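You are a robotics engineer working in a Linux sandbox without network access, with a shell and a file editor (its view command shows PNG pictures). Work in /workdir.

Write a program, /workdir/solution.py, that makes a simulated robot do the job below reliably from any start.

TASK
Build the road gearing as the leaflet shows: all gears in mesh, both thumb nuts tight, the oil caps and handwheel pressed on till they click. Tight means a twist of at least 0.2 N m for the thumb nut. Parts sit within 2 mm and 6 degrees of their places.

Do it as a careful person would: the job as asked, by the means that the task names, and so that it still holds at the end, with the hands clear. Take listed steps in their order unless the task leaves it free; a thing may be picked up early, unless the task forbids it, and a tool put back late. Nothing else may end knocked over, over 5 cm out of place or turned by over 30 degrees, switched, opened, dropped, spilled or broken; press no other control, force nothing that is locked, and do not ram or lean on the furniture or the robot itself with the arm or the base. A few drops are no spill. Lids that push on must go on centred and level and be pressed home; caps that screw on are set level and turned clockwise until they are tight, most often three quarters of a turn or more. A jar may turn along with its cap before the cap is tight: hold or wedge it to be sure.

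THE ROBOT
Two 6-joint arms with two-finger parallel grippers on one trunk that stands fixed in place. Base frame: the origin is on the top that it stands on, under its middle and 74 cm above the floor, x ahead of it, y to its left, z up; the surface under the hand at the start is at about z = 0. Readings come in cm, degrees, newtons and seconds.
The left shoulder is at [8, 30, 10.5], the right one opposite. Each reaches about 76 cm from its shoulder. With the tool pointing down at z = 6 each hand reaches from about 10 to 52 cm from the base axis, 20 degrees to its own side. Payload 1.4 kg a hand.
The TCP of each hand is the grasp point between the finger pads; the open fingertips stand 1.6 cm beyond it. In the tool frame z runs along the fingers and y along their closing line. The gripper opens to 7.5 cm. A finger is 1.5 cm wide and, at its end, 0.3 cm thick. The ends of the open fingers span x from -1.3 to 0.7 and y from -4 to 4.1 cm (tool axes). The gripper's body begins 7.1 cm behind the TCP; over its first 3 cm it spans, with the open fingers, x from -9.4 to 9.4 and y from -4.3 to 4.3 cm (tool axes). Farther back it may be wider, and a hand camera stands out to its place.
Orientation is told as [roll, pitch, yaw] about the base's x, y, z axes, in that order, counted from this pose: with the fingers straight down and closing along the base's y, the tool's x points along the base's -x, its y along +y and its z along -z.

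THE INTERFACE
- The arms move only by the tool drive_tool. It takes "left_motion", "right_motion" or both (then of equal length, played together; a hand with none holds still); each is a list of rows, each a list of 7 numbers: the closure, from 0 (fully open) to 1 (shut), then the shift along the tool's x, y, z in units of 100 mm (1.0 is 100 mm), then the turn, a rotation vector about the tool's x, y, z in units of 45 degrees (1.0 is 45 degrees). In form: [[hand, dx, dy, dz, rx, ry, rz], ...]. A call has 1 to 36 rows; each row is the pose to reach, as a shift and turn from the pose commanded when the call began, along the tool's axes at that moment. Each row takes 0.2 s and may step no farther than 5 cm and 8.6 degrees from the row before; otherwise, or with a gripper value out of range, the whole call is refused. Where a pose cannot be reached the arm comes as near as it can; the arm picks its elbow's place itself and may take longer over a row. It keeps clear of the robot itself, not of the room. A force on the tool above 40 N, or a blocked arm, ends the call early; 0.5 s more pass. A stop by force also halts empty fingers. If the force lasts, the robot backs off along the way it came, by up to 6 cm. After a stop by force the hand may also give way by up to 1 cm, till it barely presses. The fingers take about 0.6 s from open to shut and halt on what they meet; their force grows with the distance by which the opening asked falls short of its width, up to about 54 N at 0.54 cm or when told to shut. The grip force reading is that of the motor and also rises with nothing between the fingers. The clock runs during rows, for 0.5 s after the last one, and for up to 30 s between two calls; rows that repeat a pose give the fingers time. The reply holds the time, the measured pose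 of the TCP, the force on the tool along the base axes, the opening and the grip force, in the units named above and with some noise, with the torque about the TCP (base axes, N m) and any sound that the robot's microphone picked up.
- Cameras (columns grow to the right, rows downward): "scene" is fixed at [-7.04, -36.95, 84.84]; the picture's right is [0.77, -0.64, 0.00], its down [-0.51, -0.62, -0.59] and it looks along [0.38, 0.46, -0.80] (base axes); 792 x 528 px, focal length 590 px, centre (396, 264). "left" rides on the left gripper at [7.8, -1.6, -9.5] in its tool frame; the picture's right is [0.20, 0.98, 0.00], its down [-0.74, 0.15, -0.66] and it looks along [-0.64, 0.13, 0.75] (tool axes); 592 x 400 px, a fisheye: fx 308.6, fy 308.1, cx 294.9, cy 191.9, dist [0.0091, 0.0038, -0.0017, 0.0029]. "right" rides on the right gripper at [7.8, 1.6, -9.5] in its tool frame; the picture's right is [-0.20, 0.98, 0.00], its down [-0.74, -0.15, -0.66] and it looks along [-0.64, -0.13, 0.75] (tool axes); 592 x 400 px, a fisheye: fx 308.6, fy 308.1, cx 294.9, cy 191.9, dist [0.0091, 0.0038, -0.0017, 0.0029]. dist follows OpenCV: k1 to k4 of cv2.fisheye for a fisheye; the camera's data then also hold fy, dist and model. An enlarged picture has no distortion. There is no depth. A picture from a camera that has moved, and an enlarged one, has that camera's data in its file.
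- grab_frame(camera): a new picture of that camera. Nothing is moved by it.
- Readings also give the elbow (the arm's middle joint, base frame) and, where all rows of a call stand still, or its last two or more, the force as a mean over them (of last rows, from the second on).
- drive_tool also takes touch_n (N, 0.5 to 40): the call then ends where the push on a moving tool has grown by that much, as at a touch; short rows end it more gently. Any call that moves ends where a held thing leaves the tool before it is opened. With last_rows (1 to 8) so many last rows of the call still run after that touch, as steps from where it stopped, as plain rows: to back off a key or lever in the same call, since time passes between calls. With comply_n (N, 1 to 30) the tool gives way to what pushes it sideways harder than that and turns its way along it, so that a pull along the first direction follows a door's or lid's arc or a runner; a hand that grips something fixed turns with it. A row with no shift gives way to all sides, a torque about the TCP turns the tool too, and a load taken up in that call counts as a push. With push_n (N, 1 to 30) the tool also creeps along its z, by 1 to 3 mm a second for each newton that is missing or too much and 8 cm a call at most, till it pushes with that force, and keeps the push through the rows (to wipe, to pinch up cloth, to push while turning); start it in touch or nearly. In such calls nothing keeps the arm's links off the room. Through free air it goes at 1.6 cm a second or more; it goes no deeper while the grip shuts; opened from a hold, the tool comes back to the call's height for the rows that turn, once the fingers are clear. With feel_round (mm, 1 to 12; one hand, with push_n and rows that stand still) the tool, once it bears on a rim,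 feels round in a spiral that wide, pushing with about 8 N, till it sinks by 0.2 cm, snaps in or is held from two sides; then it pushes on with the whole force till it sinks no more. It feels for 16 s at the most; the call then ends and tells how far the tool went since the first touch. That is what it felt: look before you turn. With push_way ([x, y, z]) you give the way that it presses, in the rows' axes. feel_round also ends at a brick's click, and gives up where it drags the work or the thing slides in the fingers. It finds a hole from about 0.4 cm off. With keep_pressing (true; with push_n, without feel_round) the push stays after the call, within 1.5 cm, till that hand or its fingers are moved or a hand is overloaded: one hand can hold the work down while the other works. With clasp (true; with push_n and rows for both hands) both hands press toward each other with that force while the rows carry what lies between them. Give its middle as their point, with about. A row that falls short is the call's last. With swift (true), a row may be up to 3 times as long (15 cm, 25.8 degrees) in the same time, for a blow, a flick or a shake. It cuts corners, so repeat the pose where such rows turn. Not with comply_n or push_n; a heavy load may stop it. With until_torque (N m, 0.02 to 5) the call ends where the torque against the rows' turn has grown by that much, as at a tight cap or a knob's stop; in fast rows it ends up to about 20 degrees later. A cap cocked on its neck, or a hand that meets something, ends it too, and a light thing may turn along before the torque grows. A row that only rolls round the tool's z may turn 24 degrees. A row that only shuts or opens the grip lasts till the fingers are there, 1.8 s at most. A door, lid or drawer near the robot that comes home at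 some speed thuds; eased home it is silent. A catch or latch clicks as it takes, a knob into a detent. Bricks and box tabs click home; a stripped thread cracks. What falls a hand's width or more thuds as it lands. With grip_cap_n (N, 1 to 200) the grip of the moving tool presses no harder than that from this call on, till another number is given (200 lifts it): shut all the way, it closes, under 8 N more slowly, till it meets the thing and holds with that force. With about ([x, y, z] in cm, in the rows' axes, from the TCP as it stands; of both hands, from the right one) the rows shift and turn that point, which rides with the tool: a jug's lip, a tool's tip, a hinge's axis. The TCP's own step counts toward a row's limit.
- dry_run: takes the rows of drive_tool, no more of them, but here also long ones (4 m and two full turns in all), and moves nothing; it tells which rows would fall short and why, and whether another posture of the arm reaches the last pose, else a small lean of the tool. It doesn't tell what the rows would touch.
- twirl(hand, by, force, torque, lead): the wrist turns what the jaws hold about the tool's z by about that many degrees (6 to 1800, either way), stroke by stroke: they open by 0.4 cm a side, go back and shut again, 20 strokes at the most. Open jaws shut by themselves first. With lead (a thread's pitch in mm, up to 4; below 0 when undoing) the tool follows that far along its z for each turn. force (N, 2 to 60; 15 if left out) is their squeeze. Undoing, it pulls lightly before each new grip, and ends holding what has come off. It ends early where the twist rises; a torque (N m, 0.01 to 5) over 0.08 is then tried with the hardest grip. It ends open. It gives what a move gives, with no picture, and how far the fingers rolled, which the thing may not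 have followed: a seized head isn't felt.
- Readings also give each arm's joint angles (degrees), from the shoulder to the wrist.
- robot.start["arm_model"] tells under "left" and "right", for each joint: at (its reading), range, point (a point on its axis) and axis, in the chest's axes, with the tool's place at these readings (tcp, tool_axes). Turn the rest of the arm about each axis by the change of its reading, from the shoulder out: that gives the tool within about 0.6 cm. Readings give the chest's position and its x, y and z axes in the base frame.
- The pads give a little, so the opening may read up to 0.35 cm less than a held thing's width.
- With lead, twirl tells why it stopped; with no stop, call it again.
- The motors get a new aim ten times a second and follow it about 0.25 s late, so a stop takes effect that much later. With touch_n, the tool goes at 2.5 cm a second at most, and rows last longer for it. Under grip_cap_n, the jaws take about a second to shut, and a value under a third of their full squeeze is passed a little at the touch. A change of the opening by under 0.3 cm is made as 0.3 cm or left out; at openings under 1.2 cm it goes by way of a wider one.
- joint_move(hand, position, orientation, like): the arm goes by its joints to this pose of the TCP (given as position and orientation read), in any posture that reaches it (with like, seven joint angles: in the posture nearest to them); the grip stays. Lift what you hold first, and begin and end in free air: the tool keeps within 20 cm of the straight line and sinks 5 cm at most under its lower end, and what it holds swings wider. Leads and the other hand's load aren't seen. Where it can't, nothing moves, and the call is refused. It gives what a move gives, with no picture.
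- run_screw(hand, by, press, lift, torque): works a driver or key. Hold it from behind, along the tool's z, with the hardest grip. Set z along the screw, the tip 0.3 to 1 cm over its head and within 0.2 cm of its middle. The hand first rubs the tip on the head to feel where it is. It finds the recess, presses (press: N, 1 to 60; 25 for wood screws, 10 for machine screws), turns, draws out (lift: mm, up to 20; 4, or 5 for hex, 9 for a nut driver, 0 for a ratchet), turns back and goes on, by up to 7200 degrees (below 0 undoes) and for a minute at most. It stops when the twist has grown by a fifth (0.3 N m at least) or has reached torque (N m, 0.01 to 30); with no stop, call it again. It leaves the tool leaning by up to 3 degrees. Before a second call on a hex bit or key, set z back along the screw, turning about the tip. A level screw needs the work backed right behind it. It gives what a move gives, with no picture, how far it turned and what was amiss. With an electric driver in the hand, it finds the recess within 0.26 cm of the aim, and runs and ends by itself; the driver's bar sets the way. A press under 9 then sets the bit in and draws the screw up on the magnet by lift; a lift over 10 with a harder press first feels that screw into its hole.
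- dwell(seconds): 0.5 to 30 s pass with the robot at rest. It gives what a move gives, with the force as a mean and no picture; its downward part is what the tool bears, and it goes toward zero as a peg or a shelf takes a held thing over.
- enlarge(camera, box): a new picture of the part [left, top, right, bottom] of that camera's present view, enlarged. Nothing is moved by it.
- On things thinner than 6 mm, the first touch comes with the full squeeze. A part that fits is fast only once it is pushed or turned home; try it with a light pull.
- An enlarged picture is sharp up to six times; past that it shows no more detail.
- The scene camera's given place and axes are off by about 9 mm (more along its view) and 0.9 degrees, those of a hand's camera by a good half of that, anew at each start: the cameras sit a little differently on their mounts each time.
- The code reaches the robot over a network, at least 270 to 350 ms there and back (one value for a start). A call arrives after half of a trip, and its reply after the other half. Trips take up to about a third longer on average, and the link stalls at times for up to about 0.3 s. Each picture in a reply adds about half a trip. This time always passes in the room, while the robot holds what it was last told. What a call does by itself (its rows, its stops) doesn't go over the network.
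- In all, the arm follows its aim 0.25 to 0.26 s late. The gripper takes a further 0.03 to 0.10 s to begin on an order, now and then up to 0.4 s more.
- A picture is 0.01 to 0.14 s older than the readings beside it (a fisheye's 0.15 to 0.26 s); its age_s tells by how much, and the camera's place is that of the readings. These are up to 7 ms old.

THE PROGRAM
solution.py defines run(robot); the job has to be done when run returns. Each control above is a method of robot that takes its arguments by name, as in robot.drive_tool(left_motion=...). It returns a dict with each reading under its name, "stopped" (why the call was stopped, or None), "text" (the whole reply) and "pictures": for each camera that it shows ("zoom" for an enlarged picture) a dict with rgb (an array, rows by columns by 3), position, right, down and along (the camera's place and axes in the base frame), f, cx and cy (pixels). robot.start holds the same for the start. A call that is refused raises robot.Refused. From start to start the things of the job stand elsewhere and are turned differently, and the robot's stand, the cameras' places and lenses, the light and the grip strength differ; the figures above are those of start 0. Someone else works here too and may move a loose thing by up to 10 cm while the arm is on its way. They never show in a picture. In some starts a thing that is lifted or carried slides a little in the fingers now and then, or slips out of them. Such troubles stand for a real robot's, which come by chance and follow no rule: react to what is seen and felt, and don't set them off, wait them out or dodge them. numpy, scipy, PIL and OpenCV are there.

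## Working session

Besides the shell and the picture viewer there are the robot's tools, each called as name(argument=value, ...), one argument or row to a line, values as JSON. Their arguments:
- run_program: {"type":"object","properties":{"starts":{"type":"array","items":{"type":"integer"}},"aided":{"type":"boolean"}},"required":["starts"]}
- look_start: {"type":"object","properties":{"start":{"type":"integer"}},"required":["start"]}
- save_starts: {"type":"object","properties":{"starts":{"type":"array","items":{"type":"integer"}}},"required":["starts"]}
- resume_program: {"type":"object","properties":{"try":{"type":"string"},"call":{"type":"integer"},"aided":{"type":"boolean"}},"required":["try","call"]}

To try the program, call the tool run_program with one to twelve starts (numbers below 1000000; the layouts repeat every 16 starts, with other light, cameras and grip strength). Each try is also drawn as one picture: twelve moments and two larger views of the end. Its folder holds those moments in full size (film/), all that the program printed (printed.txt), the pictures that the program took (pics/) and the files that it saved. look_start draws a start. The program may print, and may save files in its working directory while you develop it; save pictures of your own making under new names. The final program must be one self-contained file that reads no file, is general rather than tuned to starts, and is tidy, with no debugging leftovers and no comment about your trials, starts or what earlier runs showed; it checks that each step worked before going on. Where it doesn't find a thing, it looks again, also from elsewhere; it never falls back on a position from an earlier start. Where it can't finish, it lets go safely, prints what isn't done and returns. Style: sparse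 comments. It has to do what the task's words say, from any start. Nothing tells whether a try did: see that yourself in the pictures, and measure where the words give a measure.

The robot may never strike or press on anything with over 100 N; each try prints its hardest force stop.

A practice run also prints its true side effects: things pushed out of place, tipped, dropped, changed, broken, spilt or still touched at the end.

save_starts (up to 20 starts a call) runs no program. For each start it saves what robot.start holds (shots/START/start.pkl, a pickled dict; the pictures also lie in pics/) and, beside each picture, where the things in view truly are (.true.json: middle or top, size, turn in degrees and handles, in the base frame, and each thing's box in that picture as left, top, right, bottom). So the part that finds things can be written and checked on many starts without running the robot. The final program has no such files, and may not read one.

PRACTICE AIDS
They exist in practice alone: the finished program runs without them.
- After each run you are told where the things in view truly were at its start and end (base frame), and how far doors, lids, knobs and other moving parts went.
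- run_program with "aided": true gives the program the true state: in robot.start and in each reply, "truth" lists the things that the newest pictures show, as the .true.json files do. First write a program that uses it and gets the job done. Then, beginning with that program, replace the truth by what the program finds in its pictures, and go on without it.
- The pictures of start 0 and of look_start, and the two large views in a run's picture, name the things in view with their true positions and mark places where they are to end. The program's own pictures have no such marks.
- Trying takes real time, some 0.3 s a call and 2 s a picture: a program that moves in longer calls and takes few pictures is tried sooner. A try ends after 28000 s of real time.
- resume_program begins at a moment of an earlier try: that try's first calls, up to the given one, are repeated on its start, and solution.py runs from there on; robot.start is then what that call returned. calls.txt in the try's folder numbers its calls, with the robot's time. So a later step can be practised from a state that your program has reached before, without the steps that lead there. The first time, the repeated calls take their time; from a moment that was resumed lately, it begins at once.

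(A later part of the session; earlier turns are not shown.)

View /workdir/v/a.png

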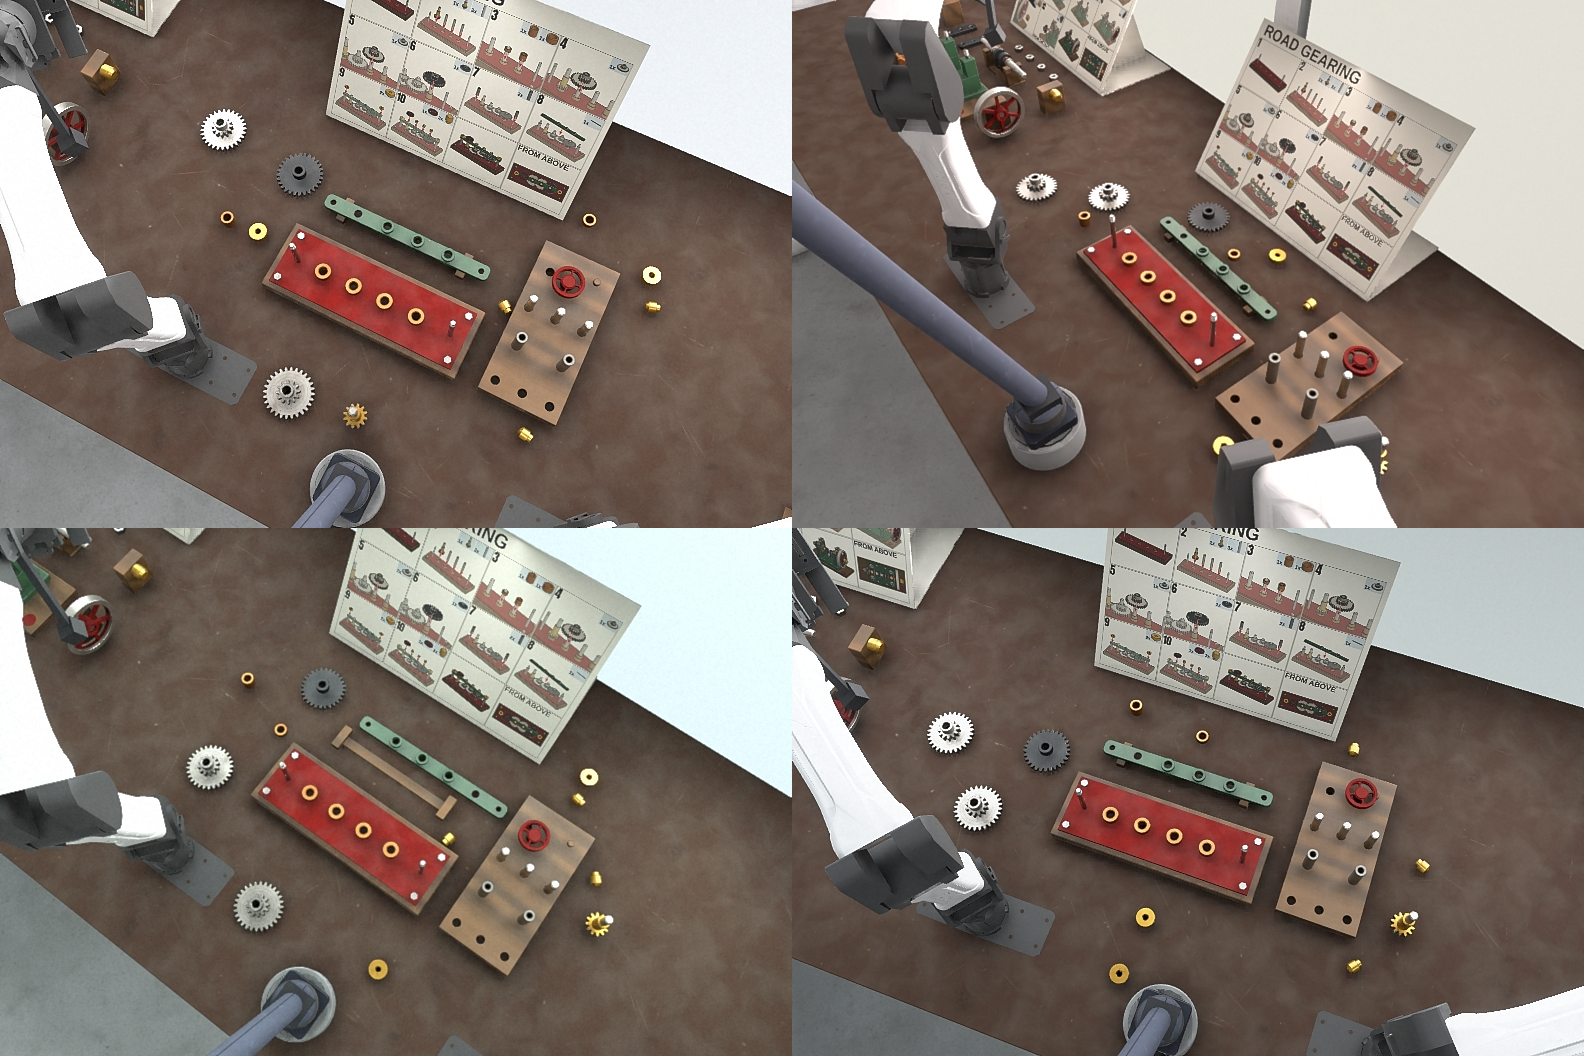

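```bash
cd /workdir && ls && wc -l src/*.py
```

```text
__pycache__
bak
dev.py
dev0.py
e1
e5
exp
lg
lt
mk
pics
py
runs
shots
show
solution.py
src
start0
tools.py
v
   126 src/10_math.py
    44 src/20_kin.py
    96 src/25_solid.py
   204 src/30_view.py
    52 src/40_bed.py
   227 src/45_parts.py
   270 src/50_arm.py
   197 src/55_plan.py
    76 src/57_chart.py
   301 src/58_bench.py
   169 src/59_stray.py
   673 src/60_hands.py
   353 src/70_job.py
    48 src/base0.py
    62 src/cam.py
    56 src/kin0.py
  2954 total
```

```bash
cd /workdir && cat src/58_bench.py
```

```text
# ---------------------------------------------------------------- what lies on the bench

BED_MARKS = Solid([drum(1.19, 2.6, 3.6, 0, y) for y in BUSH_Y] + [drum(0.4, 2.6, STUD_TOP, 0, y) for y in STUD_Y]
                  + [drum(0.6, 2.6, 3.0, x, y) for x, y, _ in BOLTS])
BED = Solid([slab([0, 0, 0.95], [5.4, 15.8, 0.95]), slab([0, 0, 1.3], [*PLATE[:2], 1.3])]) + BED_MARKS
TABLE = Solid([slab([0, 0, -10], [200, 200, 10])])
REST = Solid([slab([0, 0, 0.15], [0.75, 10, 0.15])] + [slab([0, y, 0.6], [2, 0.7, 0.6]) for y in (-10.2, 10.2)])
LEAN = pose(spin(EY, 35 * DEG))
LEAFLET = (Solid([slab([0.5, 0, 15], [0.5, 21, 15])]).at(LEAN)
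           + Solid([slab([x, 0, (x - 1.5) * 0.7], [1.5, 21, (x - 1.5) * 0.7]) for x in np.arange(4.5, 18, 3)]))


def sheet_at(z, half):
    return Solid([slab([0, 0, z], [*half[:2], 0])])


def find_bed(view, middle, half, turns):
    """The bed's pose, roughly, where a view puts it."""
    chart = Chart(view, [*middle[:2], PLATE[2]], half, 0.5)
    area, T = chart.scan([(sheet_at(PLATE[2], PLATE), 2 * ramp(redness(chart.rgb), 0.2, 0.1) - 1)], turns)
    return T if area > 40 else None


def lies(kind, T):
    return kind is BRIDGE or abs(T[2, 2]) < 0.9


def upside_down(kind, T):
    return T[2, 2] < -0.5 and not kind.two_ended


def is_long(kind, T):
    """Whether a lying part is long enough to rest on other things with one end."""
    return kind.extent > 3 and lies(kind, T)


def long_axes(kind, T):
    """Level axes with x along a lying part."""
    return spin(EZ, heading(T[:3, 1 if kind is BRIDGE else 2])) if lies(kind, T) else np.eye(3)


def reversed_pose(kind, T):
    return turned(T, apply(T, kind.middle), EZ, np.pi)


def touch_down(kind, T, way, solid):
    """Slides a part along a rising way, and tips a long one, to the lowest pose in which it rests on the solid."""
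    steps, solid, best = np.arange(-3, 4, 0.05)[:, None] * way / way[2], solid.widened(-0.35), (np.inf, T)
    for drop in np.arange(-1.0, 1.01, 0.2) if is_long(kind, T) else [0.0]:
        S = turned(T, apply(T, kind.middle), long_axes(kind, T)[:, 1], drop / kind.extent)
        clear = solid.distance(apply(S, kind.skin) + steps[:, None], 0.5).min(1) > -0.02
        if clear.any():
            best = min(best, (steps[clear.argmax(), 2] + 0.1 * abs(drop), shifted(S, steps[clear.argmax()])), key=lambda b: b[0])
    return best[1]


def tipped(kind, tilt):
    """Poses round the origin in which a part touches the table with its axis at that tilt, in degrees."""
    T = pose(spin(EY, tilt * DEG)) @ pose(p=-kind.middle)
    T = shifted(T, -apply(T, kind.skin)[:, 2].min() * EZ)
    return yaws(10 if kind.height > 4 else 20, 180 if kind.two_ended and tilt == 90 else 360) @ T


@functools.cache
def postures(kind):
    """Sets of poses, round the origin, in which a part is commonly found."""
    if kind is BRIDGE:
        return [yaws(3) @ pose(p=[0, -kind.middle[1], 0.6])]
    tilts = (101.7, 70) if kind is PINION else () if kind in (DOUBLE, FINAL, WHEEL, NUT) else (90,)
    return [np.eye(4)[None]] + [tipped(kind, tilt) for tilt in tilts]


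class Bench:
    """What is known of the table: the furniture, the parts, and where it was seen to be bare."""

    def __init__(self, robot):
        self.robot, self.arms = robot, [Arm(robot, 'left'), Arm(robot, 'right')]
        self.parts, self.furniture, self.marks = [], BED, BED_MARKS
        self.decks = [(PLATE[2], sheet_at(PLATE[2], PLATE))]
        self.scene = self.block = self.rest = self.cells = self.bare = self.charted = None
        self.fence, self.refuted = Solid([]), []
        self.last_seen, self.homes, self.combed = {}, {}, {}

    def things(self, *without):
        carried = [a.load for a in self.arms]
        return sum((p.kind.solid.at(p.T) for p in self.parts if p not in without and p not in carried), Solid([]))

    def ground(self, *without):
        return TABLE + self.furniture + self.things(*without)

    def solid(self, *without):
        return self.ground(*without) + self.fence

    def robot_solid(self):
        return sum((arm_solid(a) + stand_solid(a) for a in self.arms), Solid([]))

    def blocker(self, view, part=None):
        """The function that tells which world points would hide a part from a view."""
        solid, arm = self.ground(part), view.arm
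        if arm is None:
            return lambda X: solid.distance(X, 0.05) < -0.05
        tool = view.T @ inv(arm.mount())
        if arm.load not in (None, part):
            solid += arm.load.kind.solid.at(tool @ arm.hold)
        return lambda X: (solid.distance(X, 0.05) < -0.05) | in_fingers(apply(inv(tool), X), arm.gap, 0.05)

    def missing(self):
        """The kinds of which too few are known. One of two look-alikes stands in for the other."""
        spare = {kind: sum(p.kind is kind for p in self.parts) - n for kind, n in KIT.items()}
        return [kind for kind, n in spare.items() if n < 0 and n + max(spare.get(RIVAL.get(kind), 0), 0) < 0]

    def was_refuted(self, kind, T):
        return any(p.kind is kind and lies(kind, p.T) == lies(kind, T) and norm(p.centre - apply(T, kind.middle)) < 1.5 for p in self.refuted)

    def in_range(self, P):
        x, y, _ = np.moveaxis(apply(inv(self.arms[0].station), P), -1, 0)
        return (x > -1) & (x < 62) & (np.abs(y) < 53)

    def scene_view(self, X=None, margin=0.0):
        """The scene camera's picture, or an enlarged one of the points X."""
        if X is None:
            view = View(self.robot.grab_frame(camera='scene')['pictures']['scene'])
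        else:
            uv, size = self.scene.project(X), np.array([self.scene.w, self.scene.h])
            pad = margin * self.scene.scale(np.mean(X, 0))
            box = [*np.clip(uv.min(0) - pad, 0, size - 30), *np.clip(uv.max(0) + pad, 30, size)]
            view = View(self.robot.enlarge(camera='scene', box=[int(b) for b in box])['pictures']['zoom'])
        if self.scene is not None:
            view.T = self.scene.T
            view.hidden = view.cover(self.robot_solid(), 0.8 * view.scale(0 * EZ))
        return view

    def find_station(self):
        """Finds the bed, and by it where the robot and the scene camera stand in the world. False if too little of it shows."""
        self.scene = self.scene_view()
        self.scene.T, self.scene.hidden[:] = self.scene.read, 0
        rough = find_bed(self.scene, [30, 0], 45, yaws(5))
        if rough is None:
            return False
        view, fits = self.scene_view(apply(rough, grid([-6, 6], [-17, 17], [PLATE[2]]))), []
        view.hidden[:] = 0
        for turn in yaws(180, 360):
            view.T = inv(rough @ turn) @ self.scene.read
            J = np.stack([untwist(inv(view.T) @ twist(1e-4 * d) @ view.T) / 1e-4 for d in np.diag([1, 1, 0, 0, 0, 3 * DEG])], 1)
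            fits.append(sight_bed(view, np.diag([1, 1, 1.5, DEG, DEG, DEG]) ** 2 + J @ J.T, [30, 20, 16, 12, 9, 7, 4, 2.5, 2], rough=16))
        fit = max(fits, key=lambda f: f.count)
        log('station', [f.support for f in fits])
        # Taken the wrong way round, the bed matches all but its bushes.
        if fit.support < 0.74:
            return False
        self.scene.T = fit.T
        bed = self.scene.read @ inv(self.scene.T)
        for arm in self.arms:
            arm.station = inv(pose(spin(EZ, heading(bed[:3, 0])), bed[:3, 3] * [1, 1, 0]))
        return True

    def chart(self, view, middle=(0, 0, 0), half=64, step=0.25):
        """A chart of what a view shows beside the known things."""
        chart = Chart(view, middle, half, step)
        covered = chart.stamp(self.furniture, 0.35)
        chart.seen &= ~chart.stamp(self.things() + self.marks, 0.25) & self.in_range(chart.P)
        chart.sort_colours(~covered)
        chart.open = chart.seen & ~covered
        chart.shows['red'] *= ~chart.stamp(BED, 0.6)
        chart.shows['yellow'] *= np.where(covered, chart.shows['gold'], 1)
        return chart

    def find_leaflet(self):
        view, ahead = self.scene_view(), heading(self.arms[0].station[:3, 0]) / DEG
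        chart = self.chart(view, apply(self.arms[0].station, [45, 0, 0]), 45, 0.4)
        paper = chart.shows['grey'] - chart.shows['bare']
        area, T = chart.scan([(Solid([slab([0, 0, 1], [0, 21, 1])]).at(LEAN), paper), (Solid([slab([-0.8, 0, 0], [0.8, 21, 0])]), -paper)],
                             yaws(2, ahead + 31, ahead - 30))
        if area > 45:
            self.furniture, self.marks = self.furniture + LEAFLET.at(T), self.marks + LEAFLET.at(T)

    def find_block(self, view, enlarged):
        """Finds the block with the axles and pillars, if most of it shows."""
        chart = self.chart(view, 2 * EZ, 64, 0.4)
        area, T = chart.scan([(sheet_at(2, BLOCK.half), (chart.shows['wood'] - 0.5 * chart.shows['bare']) * chart.open)], yaws(4))
        if area < 40:
            return
        close = enlarged(apply(T, grid([-12.5, 12.5], [-6, 6], [0, 7])), 2.5)
        if close is None:
            return
        fit = max((locate(close, BLOCK, T @ turn, [2, 2, 0, 0, 0, 0.08], [1.5, 1.5, 0.01, 0.001, 0.001, 0.1], self.blocker(close), effort=1500)
                   for turn in yaws(180, 360)), key=lambda f: f.score)
        shown = close.shows(close.project(apply(fit.T, grid(np.linspace(-12, 12, 13), np.linspace(-6, 6, 7), [2])))).mean()
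        log('block', area, fit.T[:2, 3], heading(fit.T[:3, 0]) / DEG, fit.score, 'shown', shown)
        note('block', close, None, fit)
        if fit.score > 0.3 or AXLE not in self.last_seen:
            self.last_seen[AXLE] = T[:3, 3]
        if shown > 0.75 and fit.score > 0.3:
            self.block = fit.T
            self.furniture, self.marks = self.furniture + BLOCK.solid.at(fit.T), self.marks + BLOCK.marks.at(fit.T)
            self.decks.append((2.0, sheet_at(2, BLOCK.half).at(fit.T)))
            self.parts += [Part(kind, pose(p=p)) for kind, feet in ((AXLE, BLOCK.axles), (PILLAR, BLOCK.pillars)) for p in apply(fit.T, feet)]

    def find_rest(self, view, enlarged):
        """Finds the bridge and, near it, the wooden rest on which it comes."""
        self.find_parts(view, enlarged, [BRIDGE])
        for bridge in (p for p in self.parts if p.kind is BRIDGE):
            chart = self.chart(enlarged(bridge.centre[None], 22) or view, bridge.centre * [1, 1, 0], 22, 0.15)
            area, T = chart.scan([(REST, (chart.shows['wood'] - chart.shows['bare']) * chart.open)], yaws(3))
            self.rest = T if area > 12 else pose(long_axes(BRIDGE, bridge.T) @ spin(EZ, np.pi / 2), bridge.centre * [1, 1, 0])
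            self.furniture += REST.at(self.rest)
            bridge.T = touch_down(BRIDGE, bridge.T, view.T[:3, 3] - bridge.centre, self.ground(bridge))
            log('rest', area, T[:2, 3], heading(T[:3, 0]) / DEG)

    def explore(self, view, enlarged):
        """Identifies what a view shows beside the known things, at first only the block; enlarged(points, margin) gives closer pictures."""
        kinds = () if self.block is None else KIT
        if self.block is None:
            self.find_block(view, enlarged)
        elif self.rest is None:
            self.find_rest(view, enlarged)
        self.find_parts(view, enlarged, kinds)

    def find_parts(self, view, enlarged, kinds):
        chart = self.chart(view)
        self.cells, bare = chart.P, swell(chart.open & (chart.shows['bare'] > 0.3), 1) & chart.open
        self.bare = bare if self.bare is None else self.bare | bare
        self.charted = chart
        for X in sorted(chart.blobs({c for kind in kinds for c in kind.colours}), key=lambda X: norm(X.mean(0)))[:25]:
            if not set(kinds) & set(self.missing()):
                break
            middle = (X.min(0) + X.max(0)) / 2
            half = max(norm(X - middle).max() + 3, 7)
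            close = enlarged(middle[None], half)
            for _ in range(0 if close is None else 4):
                part = self.identify(close, X, middle, half, kinds)
                if part is None:
                    break
                self.parts.append(part)

    def landing(self, eye, X):
        """Where the line of sight through X comes down on something."""
        P = np.linspace(eye, X, 200)
        return P[(self.ground().distance(P) < 0.6).argmax()]

    def identify(self, view, X, middle, half, kinds):
        """The part that best explains what is still unknown near the table points X, or None."""
        chart = self.chart(view, middle, half, 0.1)
        blob = np.zeros((chart.n, chart.n), bool)
        blob[tuple(np.clip((X - chart.P[0, 0])[:, 1::-1] / chart.step + 0.5, 0, chart.n - 1).astype(int).T)] = True
        blob, eye = swell(blob, 8) & chart.seen, view.T[:3, 3]
        odd = blob & (sum(chart.shows[c] for c in ('red', 'green', 'yellow', 'grey')) > 0.5)
        level = next((z for z, top in self.decks if (chart.stamp(top) & odd).sum() > 0.85 * odd.sum()), 0.0)
        kinds = [k for k in kinds if k not in (AXLE, PILLAR) or k in self.missing()]
        matches = {k: np.max([chart.shows[c] for c in k.colours], 0) * blob for k in kinds}
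        plain, guesses = chart.shows['bare'] * chart.open, []

        def likeness(kind, T):
            """How well the part's outline at T holds its colours in and keeps them out."""
            inner, whole = chart.stamp(kind.matt.at(T)), chart.stamp(kind.solid.at(T), 0.1)
            if not inner.any() or view.shows(view.project(chart.P[inner])).mean() < 0.8:
                return 0.0
            lit = matches[kind] * (1 - chart.shows['yellow'] + chart.shows['gold']).clip(0, 1)
            return float(((matches[kind] - plain)[inner].sum() - 1.5 * lit[swell(whole, 5) & ~whole].sum()) / inner.sum())
        for kind in (k for k in kinds if matches[k].sum() * chart.step ** 2 > 0.7):
            for turns in postures(kind):
                area, T = chart.scan([(kind.matt, matches[kind] - plain)], turns)
                guesses.append((likeness(kind, T) + 0.1 * np.log(max(area, 0.1)), shifted(T, (eye - T[:3, 3]) * level / eye[2]), kind))
        guesses = sorted((g for g in guesses if g[0] > 0.3 and (view.arm or not self.was_refuted(g[2], g[1]))), key=lambda g: -g[0])[:6]
        best, merit = None, 0.55
        for weight, T, kind in (g for g in guesses if g[0] > guesses[0][0] - 0.4):
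            fit = self.fit_loose(view, kind, T, (0.4, 0.1), self.blocker(view), True)
            worth = fit.score + 0.5 * likeness(kind, fit.T) - 0.12 * (kind is not PINION and lies(kind, T) != (kind in (CAP, BRIDGE)))
            log('    guess', kind.name, 'lies' if lies(kind, T) else '', weight, fit.score, worth)
            note('guess', view, kind, fit)
            if fit.score > 0.28 and worth > merit and self.things().distance(apply(fit.T, kind.middle)) > 0:
                best, merit = Part(kind, fit.T), worth
        if best and (is_long(best.kind, best.T) or self.furniture.distance(apply(best.T, best.kind.skin)).min() < -0.6):
            best.T = touch_down(best.kind, best.T, eye - best.centre, self.ground())
        log('  found', best and best.kind.name, best.centre if best else middle, merit)
        note('identify', chart, best, guesses)
        return best

    def fit_loose(self, view, kind, T, reach, blocked, unsure=False):
        """Fits a loose part within reach (level, plumb) of T; if its posture is unsure, also reversed and leaning."""
        level, plumb = reach
        starts, span, doubt = [T], [level, level, 0, 0, 0, 0], [level, level, plumb, 0.01, 0.01, 0.001]
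        axes, centre = long_axes(kind, T), apply(T, kind.middle)
        if kind is BRIDGE:
            span[5], doubt[2:] = 0.05, [0.5, 0.25, 0.04, 0.1]
            starts += [turned(T, centre, axes[:, 0], roll) for roll in (-0.4, 0.4) if unsure]
        elif lies(kind, T):
            span[5], doubt[5] = 0.2, 0.2
            if is_long(kind, T):
                span[4], doubt[2], doubt[4] = 0.2 * unsure, 0.3, 0.15
        if unsure and lies(kind, T) and not kind.two_ended:
            starts += [reversed_pose(kind, S) for S in starts]
        return max((locate(view, kind, S, span, doubt, blocked, axes) for S in starts), key=lambda f: f.score)

    def fit_tumbled(self, view, kind, T, blocked):
        """Fits a loose part near T that may lean any way."""
        fits = [locate(view, kind, T, [0.8, 0.8, 0, span, span, span], [0.6, 0.6, 0.15, *[0.07 + span / 2] * 3], blocked, effort=effort)
                for span, effort in ((0, 700), (0.25, 5000))]
        return fits[fits[1].score > fits[0].score + 0.04]
```

```bash
cd /workdir && cat src/60_hands.py | sed -n 1,360p
```

```text
# ---------------------------------------------------------------- moving about and looking

class Lookout(Bench):
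    """Moves the arms clear of all things, and looks with their cameras."""

    def other(self, arm):
        return self.arms[arm is self.arms[0]]

    def stance(self, arm, swing=48, bends=(-12, 78, 62)):
        return np.array([np.sign(arm.root[1, 3]) * swing, *bends, 0, 0]) * DEG

    def park(self, arm):
        if np.abs(arm.q - self.stance(arm)).max() > 3 * DEG:
            self.go(arm, self.stance(arm), make_way=False)

    def go(self, arm, q, margin=1.3, make_way=True):
        other = self.other(arm)
        if make_way:
            self.park(other)
        stops = find_route(arm, q, self.solid() + arm_solid(other).widened(1.2), margin)
        arm.shunned.append(q)
        if stops is None:
            raise Trouble(f'there is no clear way for the {arm.name} arm')
        arm.travel(stops, 3.0 if arm.load else 4.0)
        arm.shunned.pop()

    @contextlib.contextmanager
    def arms_aside(self, rank=0):
        """Swings the parked arms to where they hide least from the scene camera, or to a stance of that rank."""
        view = View(self.robot.start['pictures']['scene'])
        uv = view.project(grid(np.arange(2, 58, 2), np.arange(-46, 48, 2), [1]))
        for arm in self.arms:
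            stances = [self.stance(arm, swing, bends) for bends in ((-12, 78, 62), (12, 52, 65)) for swing in (48, 22, 70, 90, 115)]
            hidden = [view.sample(uv, view.cover(arm_solid(arm, q).at(inv(arm.station))))[view.inside(uv)].mean() for q in stances]
            arm.travel([stances[np.argsort(hidden + 0.003 * np.arange(len(stances)))[rank]]])
        try:
            yield
        finally:
            for arm in self.arms:
                arm.travel([self.stance(arm)])

    def survey(self):
        """Gets to know the bench and the arms."""
        for arm in self.arms:
            arm.travel([arm.inverse(tool_pose(arm.T[:3, 3] + [-8, 0, 3], 0, -5 * DEG)), self.stance(arm)])
        for rank in (0, 2, 4, 6, 8, 1, 3):
            with self.arms_aside(rank):
                if self.find_station():
                    self.find_leaflet()
                    self.explore(self.scene_view(), self.scene_view)
                    break
        else:
            raise Trouble('the bed is not to be seen')
        self.set_fence(PINION.height)
        for arm in self.arms:
            self.calibrate(arm)
        self.mind_each_other()
        for _ in range(3):
            if self.block is None:
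                self.search(AXLE)
        self.look_round()
        self.set_fence(PINION.height)
        for target in itertools.takewhile(lambda _: self.missing(), self.blind_spots()):
            self.explore_at(target)
        self.set_fence()

    def mind_each_other(self):
        for arm, other in (self.arms, self.arms[::-1]):
            arm.beside = arm_solid(other, self.stance(other)).widened(1.5)

    def set_fence(self, height=0.0):
        """Keeps the arms over the area that the job's own things take up, and above that height."""
        station = self.arms[0].station
        P = apply(inv(station), [np.zeros(3), *(p.centre for p in self.parts)])
        far, left, right = max(P[:, 0].max() + 10, 66), max(P[:, 1].max() + 10, 55), min(P[:, 1].min() - 10, -55)
        walls = [slab([far + 20, 0, 40], [20, 150, 40]), slab([40, left + 20, 11], [60, 20, 11]), slab([40, right - 20, 11], [60, 20, 11])]
        self.fence = Solid(walls + ([slab([40, 0, 0], [40, 60, height])] if height else [])).at(station)

    def calibrate(self, arm):
        """Looks at the bed from several postures to learn where the hand truly is."""
        s = scatter(4000)
        poses = tool_pose(s[:, :3] * [10.5, 22, 3.2] + [-2.5, 0, 16.7], s[:, 3] * np.pi, s[:, 4] * 35 * DEG)
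        uv = arm.first.pixels(apply(inv(poses @ arm.mount()), grid([-4, 4], [-14, 0, 14], [PLATE[2]])))
        Q = arm.inverse(poses[(arm.first.inside(uv, 15) & (uv[..., 1] < 0.58 * arm.first.h)).sum(1) >= 5])
        Q = Q[arm.slack(Q) > 3 * DEG]
        Q = Q[(room(arm, Q, self.solid(), FULL_GAP) > 2.5) & (self_room(arm, Q, FULL_GAP) > 3)]
        tried, views = [], []
        while len(arm.sightings) < 7 and len(tried) < min(14, len(Q)):
            novelty = np.min([norm(Q - q) for q in tried], 0) if tried else -norm(Q - np.median(Q, 0))
            tried.append(Q[novelty.argmax()])
            with contextlib.suppress(Trouble):
                self.go(arm, tried[-1], 3.0)
                views.append(arm.picture())
                arm.localise(views[-1])
                note('calibrate', views[-1])
        if len(arm.sightings) < 3:
            raise Trouble(f'the {arm.name} hand could not make out the bed')
        arm.sight_fingers(views)
        arm.calibrate()
        log('calibrated', arm.name, len(tried), arm.mount_seen is not None, arm.error[:6] / DEG, arm.error[6:9], arm.error[12:])

    def stand_over(self, target, distance, shun=()):
        """Brings a hand's camera to look down on the target; with shun, aslant and from elsewhere than these places."""
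        A = grid(around(24), np.arange(-45, 46, 15) * DEG, np.arange(-30, 31, 15) * DEG, [1, 1.35])
        R, options = spin(EZ, A[:, 0]) @ spin(EY, A[:, 1]) @ spin(EX, A[:, 2]) @ DOWN, []
        for arm in self.arms:
            poses = pose(R, target) @ pose(p=-apply(arm.mount(), distance * A[:, 3:] * unit([0, -0.3, 1])))
            eye, Q = apply(poses, arm.mount()[:3, 3]), arm.inverse(poses)
            cost = reach_costs(arm, poses, self.solid().widened(1.0), np.full(len(R), FULL_GAP), (0.0, -1.0)) + 2 * A[:, 3]
            cost += 8 * (1 - unit(eye - target)[:, 2]) + 0.4 * np.abs(Q - arm.q).max(1) + 0.5 * (arm is not self.active())
            for place in shun:
                cost += 5 * (norm(eye - place) < 0.5 * distance) + 4 * (unit(eye - target)[:, 2] > 0.96) / len(shun)
            options += [(cost[k], arm, Q[k]) for k in np.argsort(cost)[:4] if cost[k] < np.inf]
        for _, arm, q in sorted(options, key=lambda o: o[0]):
            with contextlib.suppress(Trouble):
                arm.opening = FULL_GAP
                self.go(arm, q)
                return arm
        raise Trouble('no hand can look there')

    def active(self):
        return max(self.arms, key=lambda arm: np.abs(arm.q - self.stance(arm)).max())

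    def explore_at(self, target):
        """Explores the table round the target with a hand's camera."""
        def masked(view):
            if view is not None:
                limbs = Solid(arm_solid(arm).slabs[:2])
                view.hidden = view.cover(limbs + arm_solid(self.other(arm)) + sum(map(stand_solid, self.arms), Solid([])), 4)
                return arm.shade(view)
        with contextlib.suppress(Trouble):
            arm = self.stand_over(target, 25)
            view = masked(arm.picture())
            note('explore', view)
            self.explore(view, lambda X, margin: masked(arm.zoom(X.mean(0), norm(X - X.mean(0)).max() + margin)))

    def blind_spots(self, near=None):
        """One by one, places where the table has still not been seen bare."""
        P = self.cells
        weight = self.in_range(P) * np.exp(-(norm(P) / 35) ** 2 if near is None else -norm(P - near) / 12)
        for _ in range(14):
            known = self.furniture + self.things() + sum(map(stand_solid, self.arms), Solid([]))
            unseen = swell(~self.bare & (known.distance(P + 0.2 * EZ, 1.0) > 0.3), -2) * weight
            hope = cv2.GaussianBlur(np.float32(np.sqrt(cv2.GaussianBlur(unseen, (0, 0), 6))), (0, 0), 8) * (unseen > 0)
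            if hope.max() <= 0:
                return
            target = P.reshape(-1, 3)[hope.argmax()]
            weight = weight * np.where(norm(P - target) < 6, 0.02, 1)
            log('sweep', target, [kind.name for kind in self.missing()])
            yield target

    def look_round(self):
        """Explores the whole table anew with the scene camera."""
        for arm in self.arms:
            self.park(arm)
        self.bare = None
        with self.arms_aside():
            self.explore(self.scene_view(), self.scene_view)

    def search(self, kind):
        """Looks for a kind of part that is not where it was thought to be, first round that place."""
        near, budget = self.last_seen.get(kind), 9
        for target in itertools.chain([] if near is None else [near], [None], self.blind_spots(near)):
            known, self.charted = list(self.parts), None
            if target is None:
                self.look_round()
            else:
                self.explore_at(target)
            fresh = [p for p in self.parts if p not in known]
            for spot in itertools.islice(self.suspects(kind, fresh, near), min(budget, 5 if target is None else 3)):
                budget -= 1
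                if self.examine(kind, spot, [p for p in fresh if norm(p.centre - spot) < 4]):
                    return
            if kind not in self.missing():
                return

    def suspects(self, kind, fresh, near):
        """One by one, the places not yet examined where a lost part may lie, after the last exploring found these fresh parts."""
        if kind is BRIDGE or self.block is None or self.charted is None:
            return
        middle = 0 * EZ if near is None else near
        blobs = self.charted.blobs(kind.colours + ['bright'] * (kind is not WHEEL))
        spots = [self.landing(self.charted.view.T[:3, 3], (X.min(0) + X.max(0)) / 2) for X in blobs]
        spots += [p.centre for p in fresh if p.kind is not kind and set(p.kind.colours) & set(kind.colours)]
        spots += [self.landing(P + 30 * EZ, P) for P in [middle, *grid([0], [-10, 0, 10], [0])][:1 if self.charted.view.arm else 4]]
        for spot in [p.centre for p in fresh if p.kind is kind] + sorted(spots, key=lambda P: norm((P - middle)[:2])):
            if all(norm(spot - P) > 3.5 for P in self.combed.setdefault(kind, [])):
                self.combed[kind].append(spot)
                yield spot

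    def examine(self, kind, target, guesses):
        """Looks for a part round the target from three sides. If it is there, however it lies, it replaces the guesses."""
        views = []
        for _ in range(3):
            with contextlib.suppress(Trouble):
                arm = self.stand_over(target, 16 + kind.extent, [view.T[:3, 3] for view in views])
                self.sight(arm)
                views += [arm.shade(view) for view in [arm.zoom(target, kind.extent + 5)] if view]
        known, self.parts = self.parts, [p for p in self.parts if p not in guesses]
        hunt = Hunt(self, views, kind, target, 5, self.homes.get(kind, ()))
        found = hunt.findings([p.T for p in guesses if p.kind is kind]) if views else []
        merit, T = found[0] if found else (0, np.eye(4))
        [note('hunt', view, kind, Fit(T, None, 0, 0, merit)) for view in views]
        if merit < 0.66 or self.was_refuted(kind, T) and merit < 0.85:
            log('EXAMINE', kind.name, target, 'nothing', merit)
            self.parts = known
            return False
        T, level = hunt.settled(T)
        log('EXAMINE', kind.name, target, 'found', merit, apply(T, kind.middle), 'tilt', np.arccos(T[2, 2].clip(-1, 1)) / DEG, level)
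        self.parts += [p for p in guesses if p.kind is not kind and kind.solid.at(T).distance(p.centre) > 0.7]
        self.parts.append(Part(kind, T, sure=True, tumbled=not level))
        self.combed[kind] = []
        return True

    def sight(self, arm):
        """Corrects the arm's pose by the bed, and by the bridge too once that is mounted."""
        view = arm.shade(arm.picture())
        bridge, hand = next((p for p in self.parts if p.kind is BRIDGE and p.seat), None), view.hidden
        if bridge:
            view.hidden = hand | view.cover(self.things(), 2)
        doubt = arm.localise(view) + np.diag([0.04] * 3 + [0.002] * 3) ** 2
        if bridge:
            view.hidden = hand
            fit = refine(view, bridge.T, view.T, doubt, outline_of(BRIDGE, view, self.blocker(view, bridge)), [4, 3, 2, 1.5], noise=0.7)
            log('  bridge', fit.count, fit.support)
            if fit.count > 30 and fit.support > 0.4:
                arm.seen_at(view, bridge.T @ inv(fit.T) @ view.T)
        log('  sight', arm.fix[:3, 3], rotvec(arm.fix[:3, :3]) / DEG)
        note('sight', view)

    def close_view(self, arm, kind, T, margin):
        view = arm.picture() if kind is BRIDGE else arm.zoom(apply(T, kind.middle), kind.extent + margin)
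        if view is None:
            raise Trouble(f'the {kind.name} is out of view')
        return view

    def recheck(self, arm, part, unsure=False):
        """Measures a loose part from close by; one that isn't there is forgotten."""
        view = self.close_view(arm, part.kind, part.T, 2.5)
        kinds = [part.kind] + [RIVAL[k] for k in [part.kind] if k in RIVAL and not part.sure]
        blocked = self.blocker(view, part)
        fits = [self.fit_loose(view, kind, part.T, (1.0, 0.35), blocked, unsure) for kind in kinds]
        best = int(np.argmax([fit.score - 0.03 * k for k, fit in enumerate(fits)]))
        kind, fit = kinds[best], fits[best]
        if kind is not BRIDGE and (part.tumbled or fit.score < 0.45):
            aslant = self.fit_tumbled(view, kind, part.T, blocked)
            log('  aslant', aslant.score, angle_between(aslant.T[:3, 2], part.T[:3, 2]) / DEG)
            if part.tumbled or aslant.score > max(fit.score + 0.12, 0.45):
                fit, part.tumbled = aslant, True
        T = fit.T
        note('look', view, kind, fit)
        log('  look', [fit.score for fit in fits], apply(T, kind.middle) - part.centre)
        if fit.score < (0.3 if self.was_refuted(kind, T) else kind.likely):
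            self.refuted.append(Part(part.kind, part.T))
            self.forget(part)
            raise Trouble(f'the {kind.name} is not where it was')
        if not is_long(kind, T) and not part.tumbled:
            # The part rests at a known height, so it is the hand that is too high or low.
            slip = (part.T - T)[2, 3] * EZ
            T = shifted(T, slip)
            arm.seen_at(view, shifted(view.T, slip))
        part.kind, part.T, part.sure = kind, T, part.sure or not part.tumbled
        return view

    def forget(self, part):
        self.parts.remove(part)
        self.last_seen[part.kind] = part.centre * [1, 1, 0]

    def inspect(self, part):
        """Looks at a loose part from above, where it shows how it lies."""
        if part.tumbled:
            if not self.examine(part.kind, part.centre, [part]):
                self.forget(part)
            return
        arm = self.stand_over(part.centre, 24 if part.kind is BRIDGE else 16)
        view = self.recheck(arm, part, True)
        if part.kind.extent > 3:
            part.T = touch_down(part.kind, part.T, view.T[:3, 3] - part.centre, self.ground(part))


# ---------------------------------------------------------------- taking and putting

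@dataclass
class Way:
    """How an arm can hold a part at pose T: for each grasp a cost and the tool's pose."""
    arm: Arm
    T: np.ndarray
    cost: np.ndarray
    poses: np.ndarray
    spare: float


@dataclass
class Plan:
    """One grasp that takes a part from the pose start to goal, which is a seat's or a spare place on the table."""
    arm: Arm
    part: Part
    start: np.ndarray
    goal: np.ndarray
    width: float
    pick: np.ndarray
    place: np.ndarray
    cost: float
    hold: np.ndarray
    opening: float
    seat: Seat = None


def slanted(T):
    return T[2, 2] > -np.cos(32 * DEG)


def hover_lift(kind, T, poses, least):
    return np.maximum(apply(T, kind.skin)[:, 2].max() + 1.4 - apply(poses, TIP * EZ)[..., 2], least)


def equivalents(kind, T):
    """The same pose with the upper end on top (either, if it lies) and x in the plumb plane through the axis."""
    if kind is BRIDGE:
        return [T]
    ends = [T, T @ pose(spin(EX, np.pi), kind.height * EZ)][:1 + kind.two_ended]
    if not lies(kind, T):
        return [max(ends, key=lambda S: S[2, 2])]
    across = [unit(np.cross(EZ, S[:3, 2])) for S in ends]
    return [pose(np.stack([np.cross(y, S[:3, 2]), y, S[:3, 2]], 1), S[:3, 3]) for S, y in zip(ends, across)]


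def carried_over(kind, before, after, T):
    """A tool pose moved along with a part."""
    if kind is BRIDGE:
        return after @ inv(before) @ T
    a, b = before[:3, 2], after[:3, 2]
    return pose(aligning(a, b * np.sign(a @ b)), apply(after, kind.middle)) @ pose(p=-apply(before, kind.middle)) @ T


def way_to_hold(arm, kind, T, solid, least_lift, spare, wanted=True):
    grasps = grasps_of(kind)
    poses = T @ (np.eye(4)[None] if kind is BRIDGE else SPINS)[None] @ grasps.G[:, None]
    usable = (np.abs(poses[..., 2, 1]) < (0.55 if kind is BRIDGE else 0.16)) & (poses[..., 2, 2] < 0.1) & np.reshape(wanted, (-1, 1))
    P, costs = poses[usable], np.full(usable.shape, np.inf)
    lift = hover_lift(kind, T, P, least_lift)
    gaps = np.broadcast_to(np.minimum(grasps.width[:, None] + spare, FULL_GAP), usable.shape)[usable]
    slant = np.minimum((np.arccos(-P[:, 2, 2].clip(-1, 1)) / (35 * DEG)) ** 2, 2.5)
    costs[usable] = reach_costs(arm, P, solid, gaps, (0.0, lift, lift / 2)) + slant + 4 * np.abs(P[:, 2, 1]) * (kind is not BRIDGE)
    return Way(arm, T, costs.min(1), poses[np.arange(len(poses)), costs.argmin(1)], spare)


def odd_grasps(kind, T, spare):
    """Tool poses strewn widely over a part at T. With each: how the shut fingers hold it, the width, the opening and a cost."""
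    s, level = scatter(12000), abs(T[2, 2]) < 0.15
    grips = [max(kind.drums)[1] + 0.2] if upside_down(kind, T) and not kind.wheels else kind.grips
    point = apply(T, np.resize(grips, len(s))[:, None] * EZ)
    widths = np.resize([kind.width(z) for z in grips], len(s))
    yaw, askew, endwise = s[:, 0] * np.pi, 0 * widths, (s[:, 5] > 0.5) & level & (kind.height < FULL_GAP - 0.9)
    if lies(kind, T):
        askew = s[:, 6] * 32 * DEG * (kind is CAP) * ~endwise
        yaw = heading(T[:3, 2]) + np.pi * (s[:, 0] > 0) + askew + np.pi / 2 * endwise
        point[endwise], widths[endwise] = apply(T, kind.middle), kind.height
    roll, pitch = s[:, 1] * np.where(lies(kind, T) & ~endwise, 20, 7 if kind.extent < 2 else 3) * DEG, (50 * s[:, 2] - 8) * DEG
    R = spin(EZ, yaw) @ spin(EX, roll) @ spin(EY, pitch) @ DOWN
```

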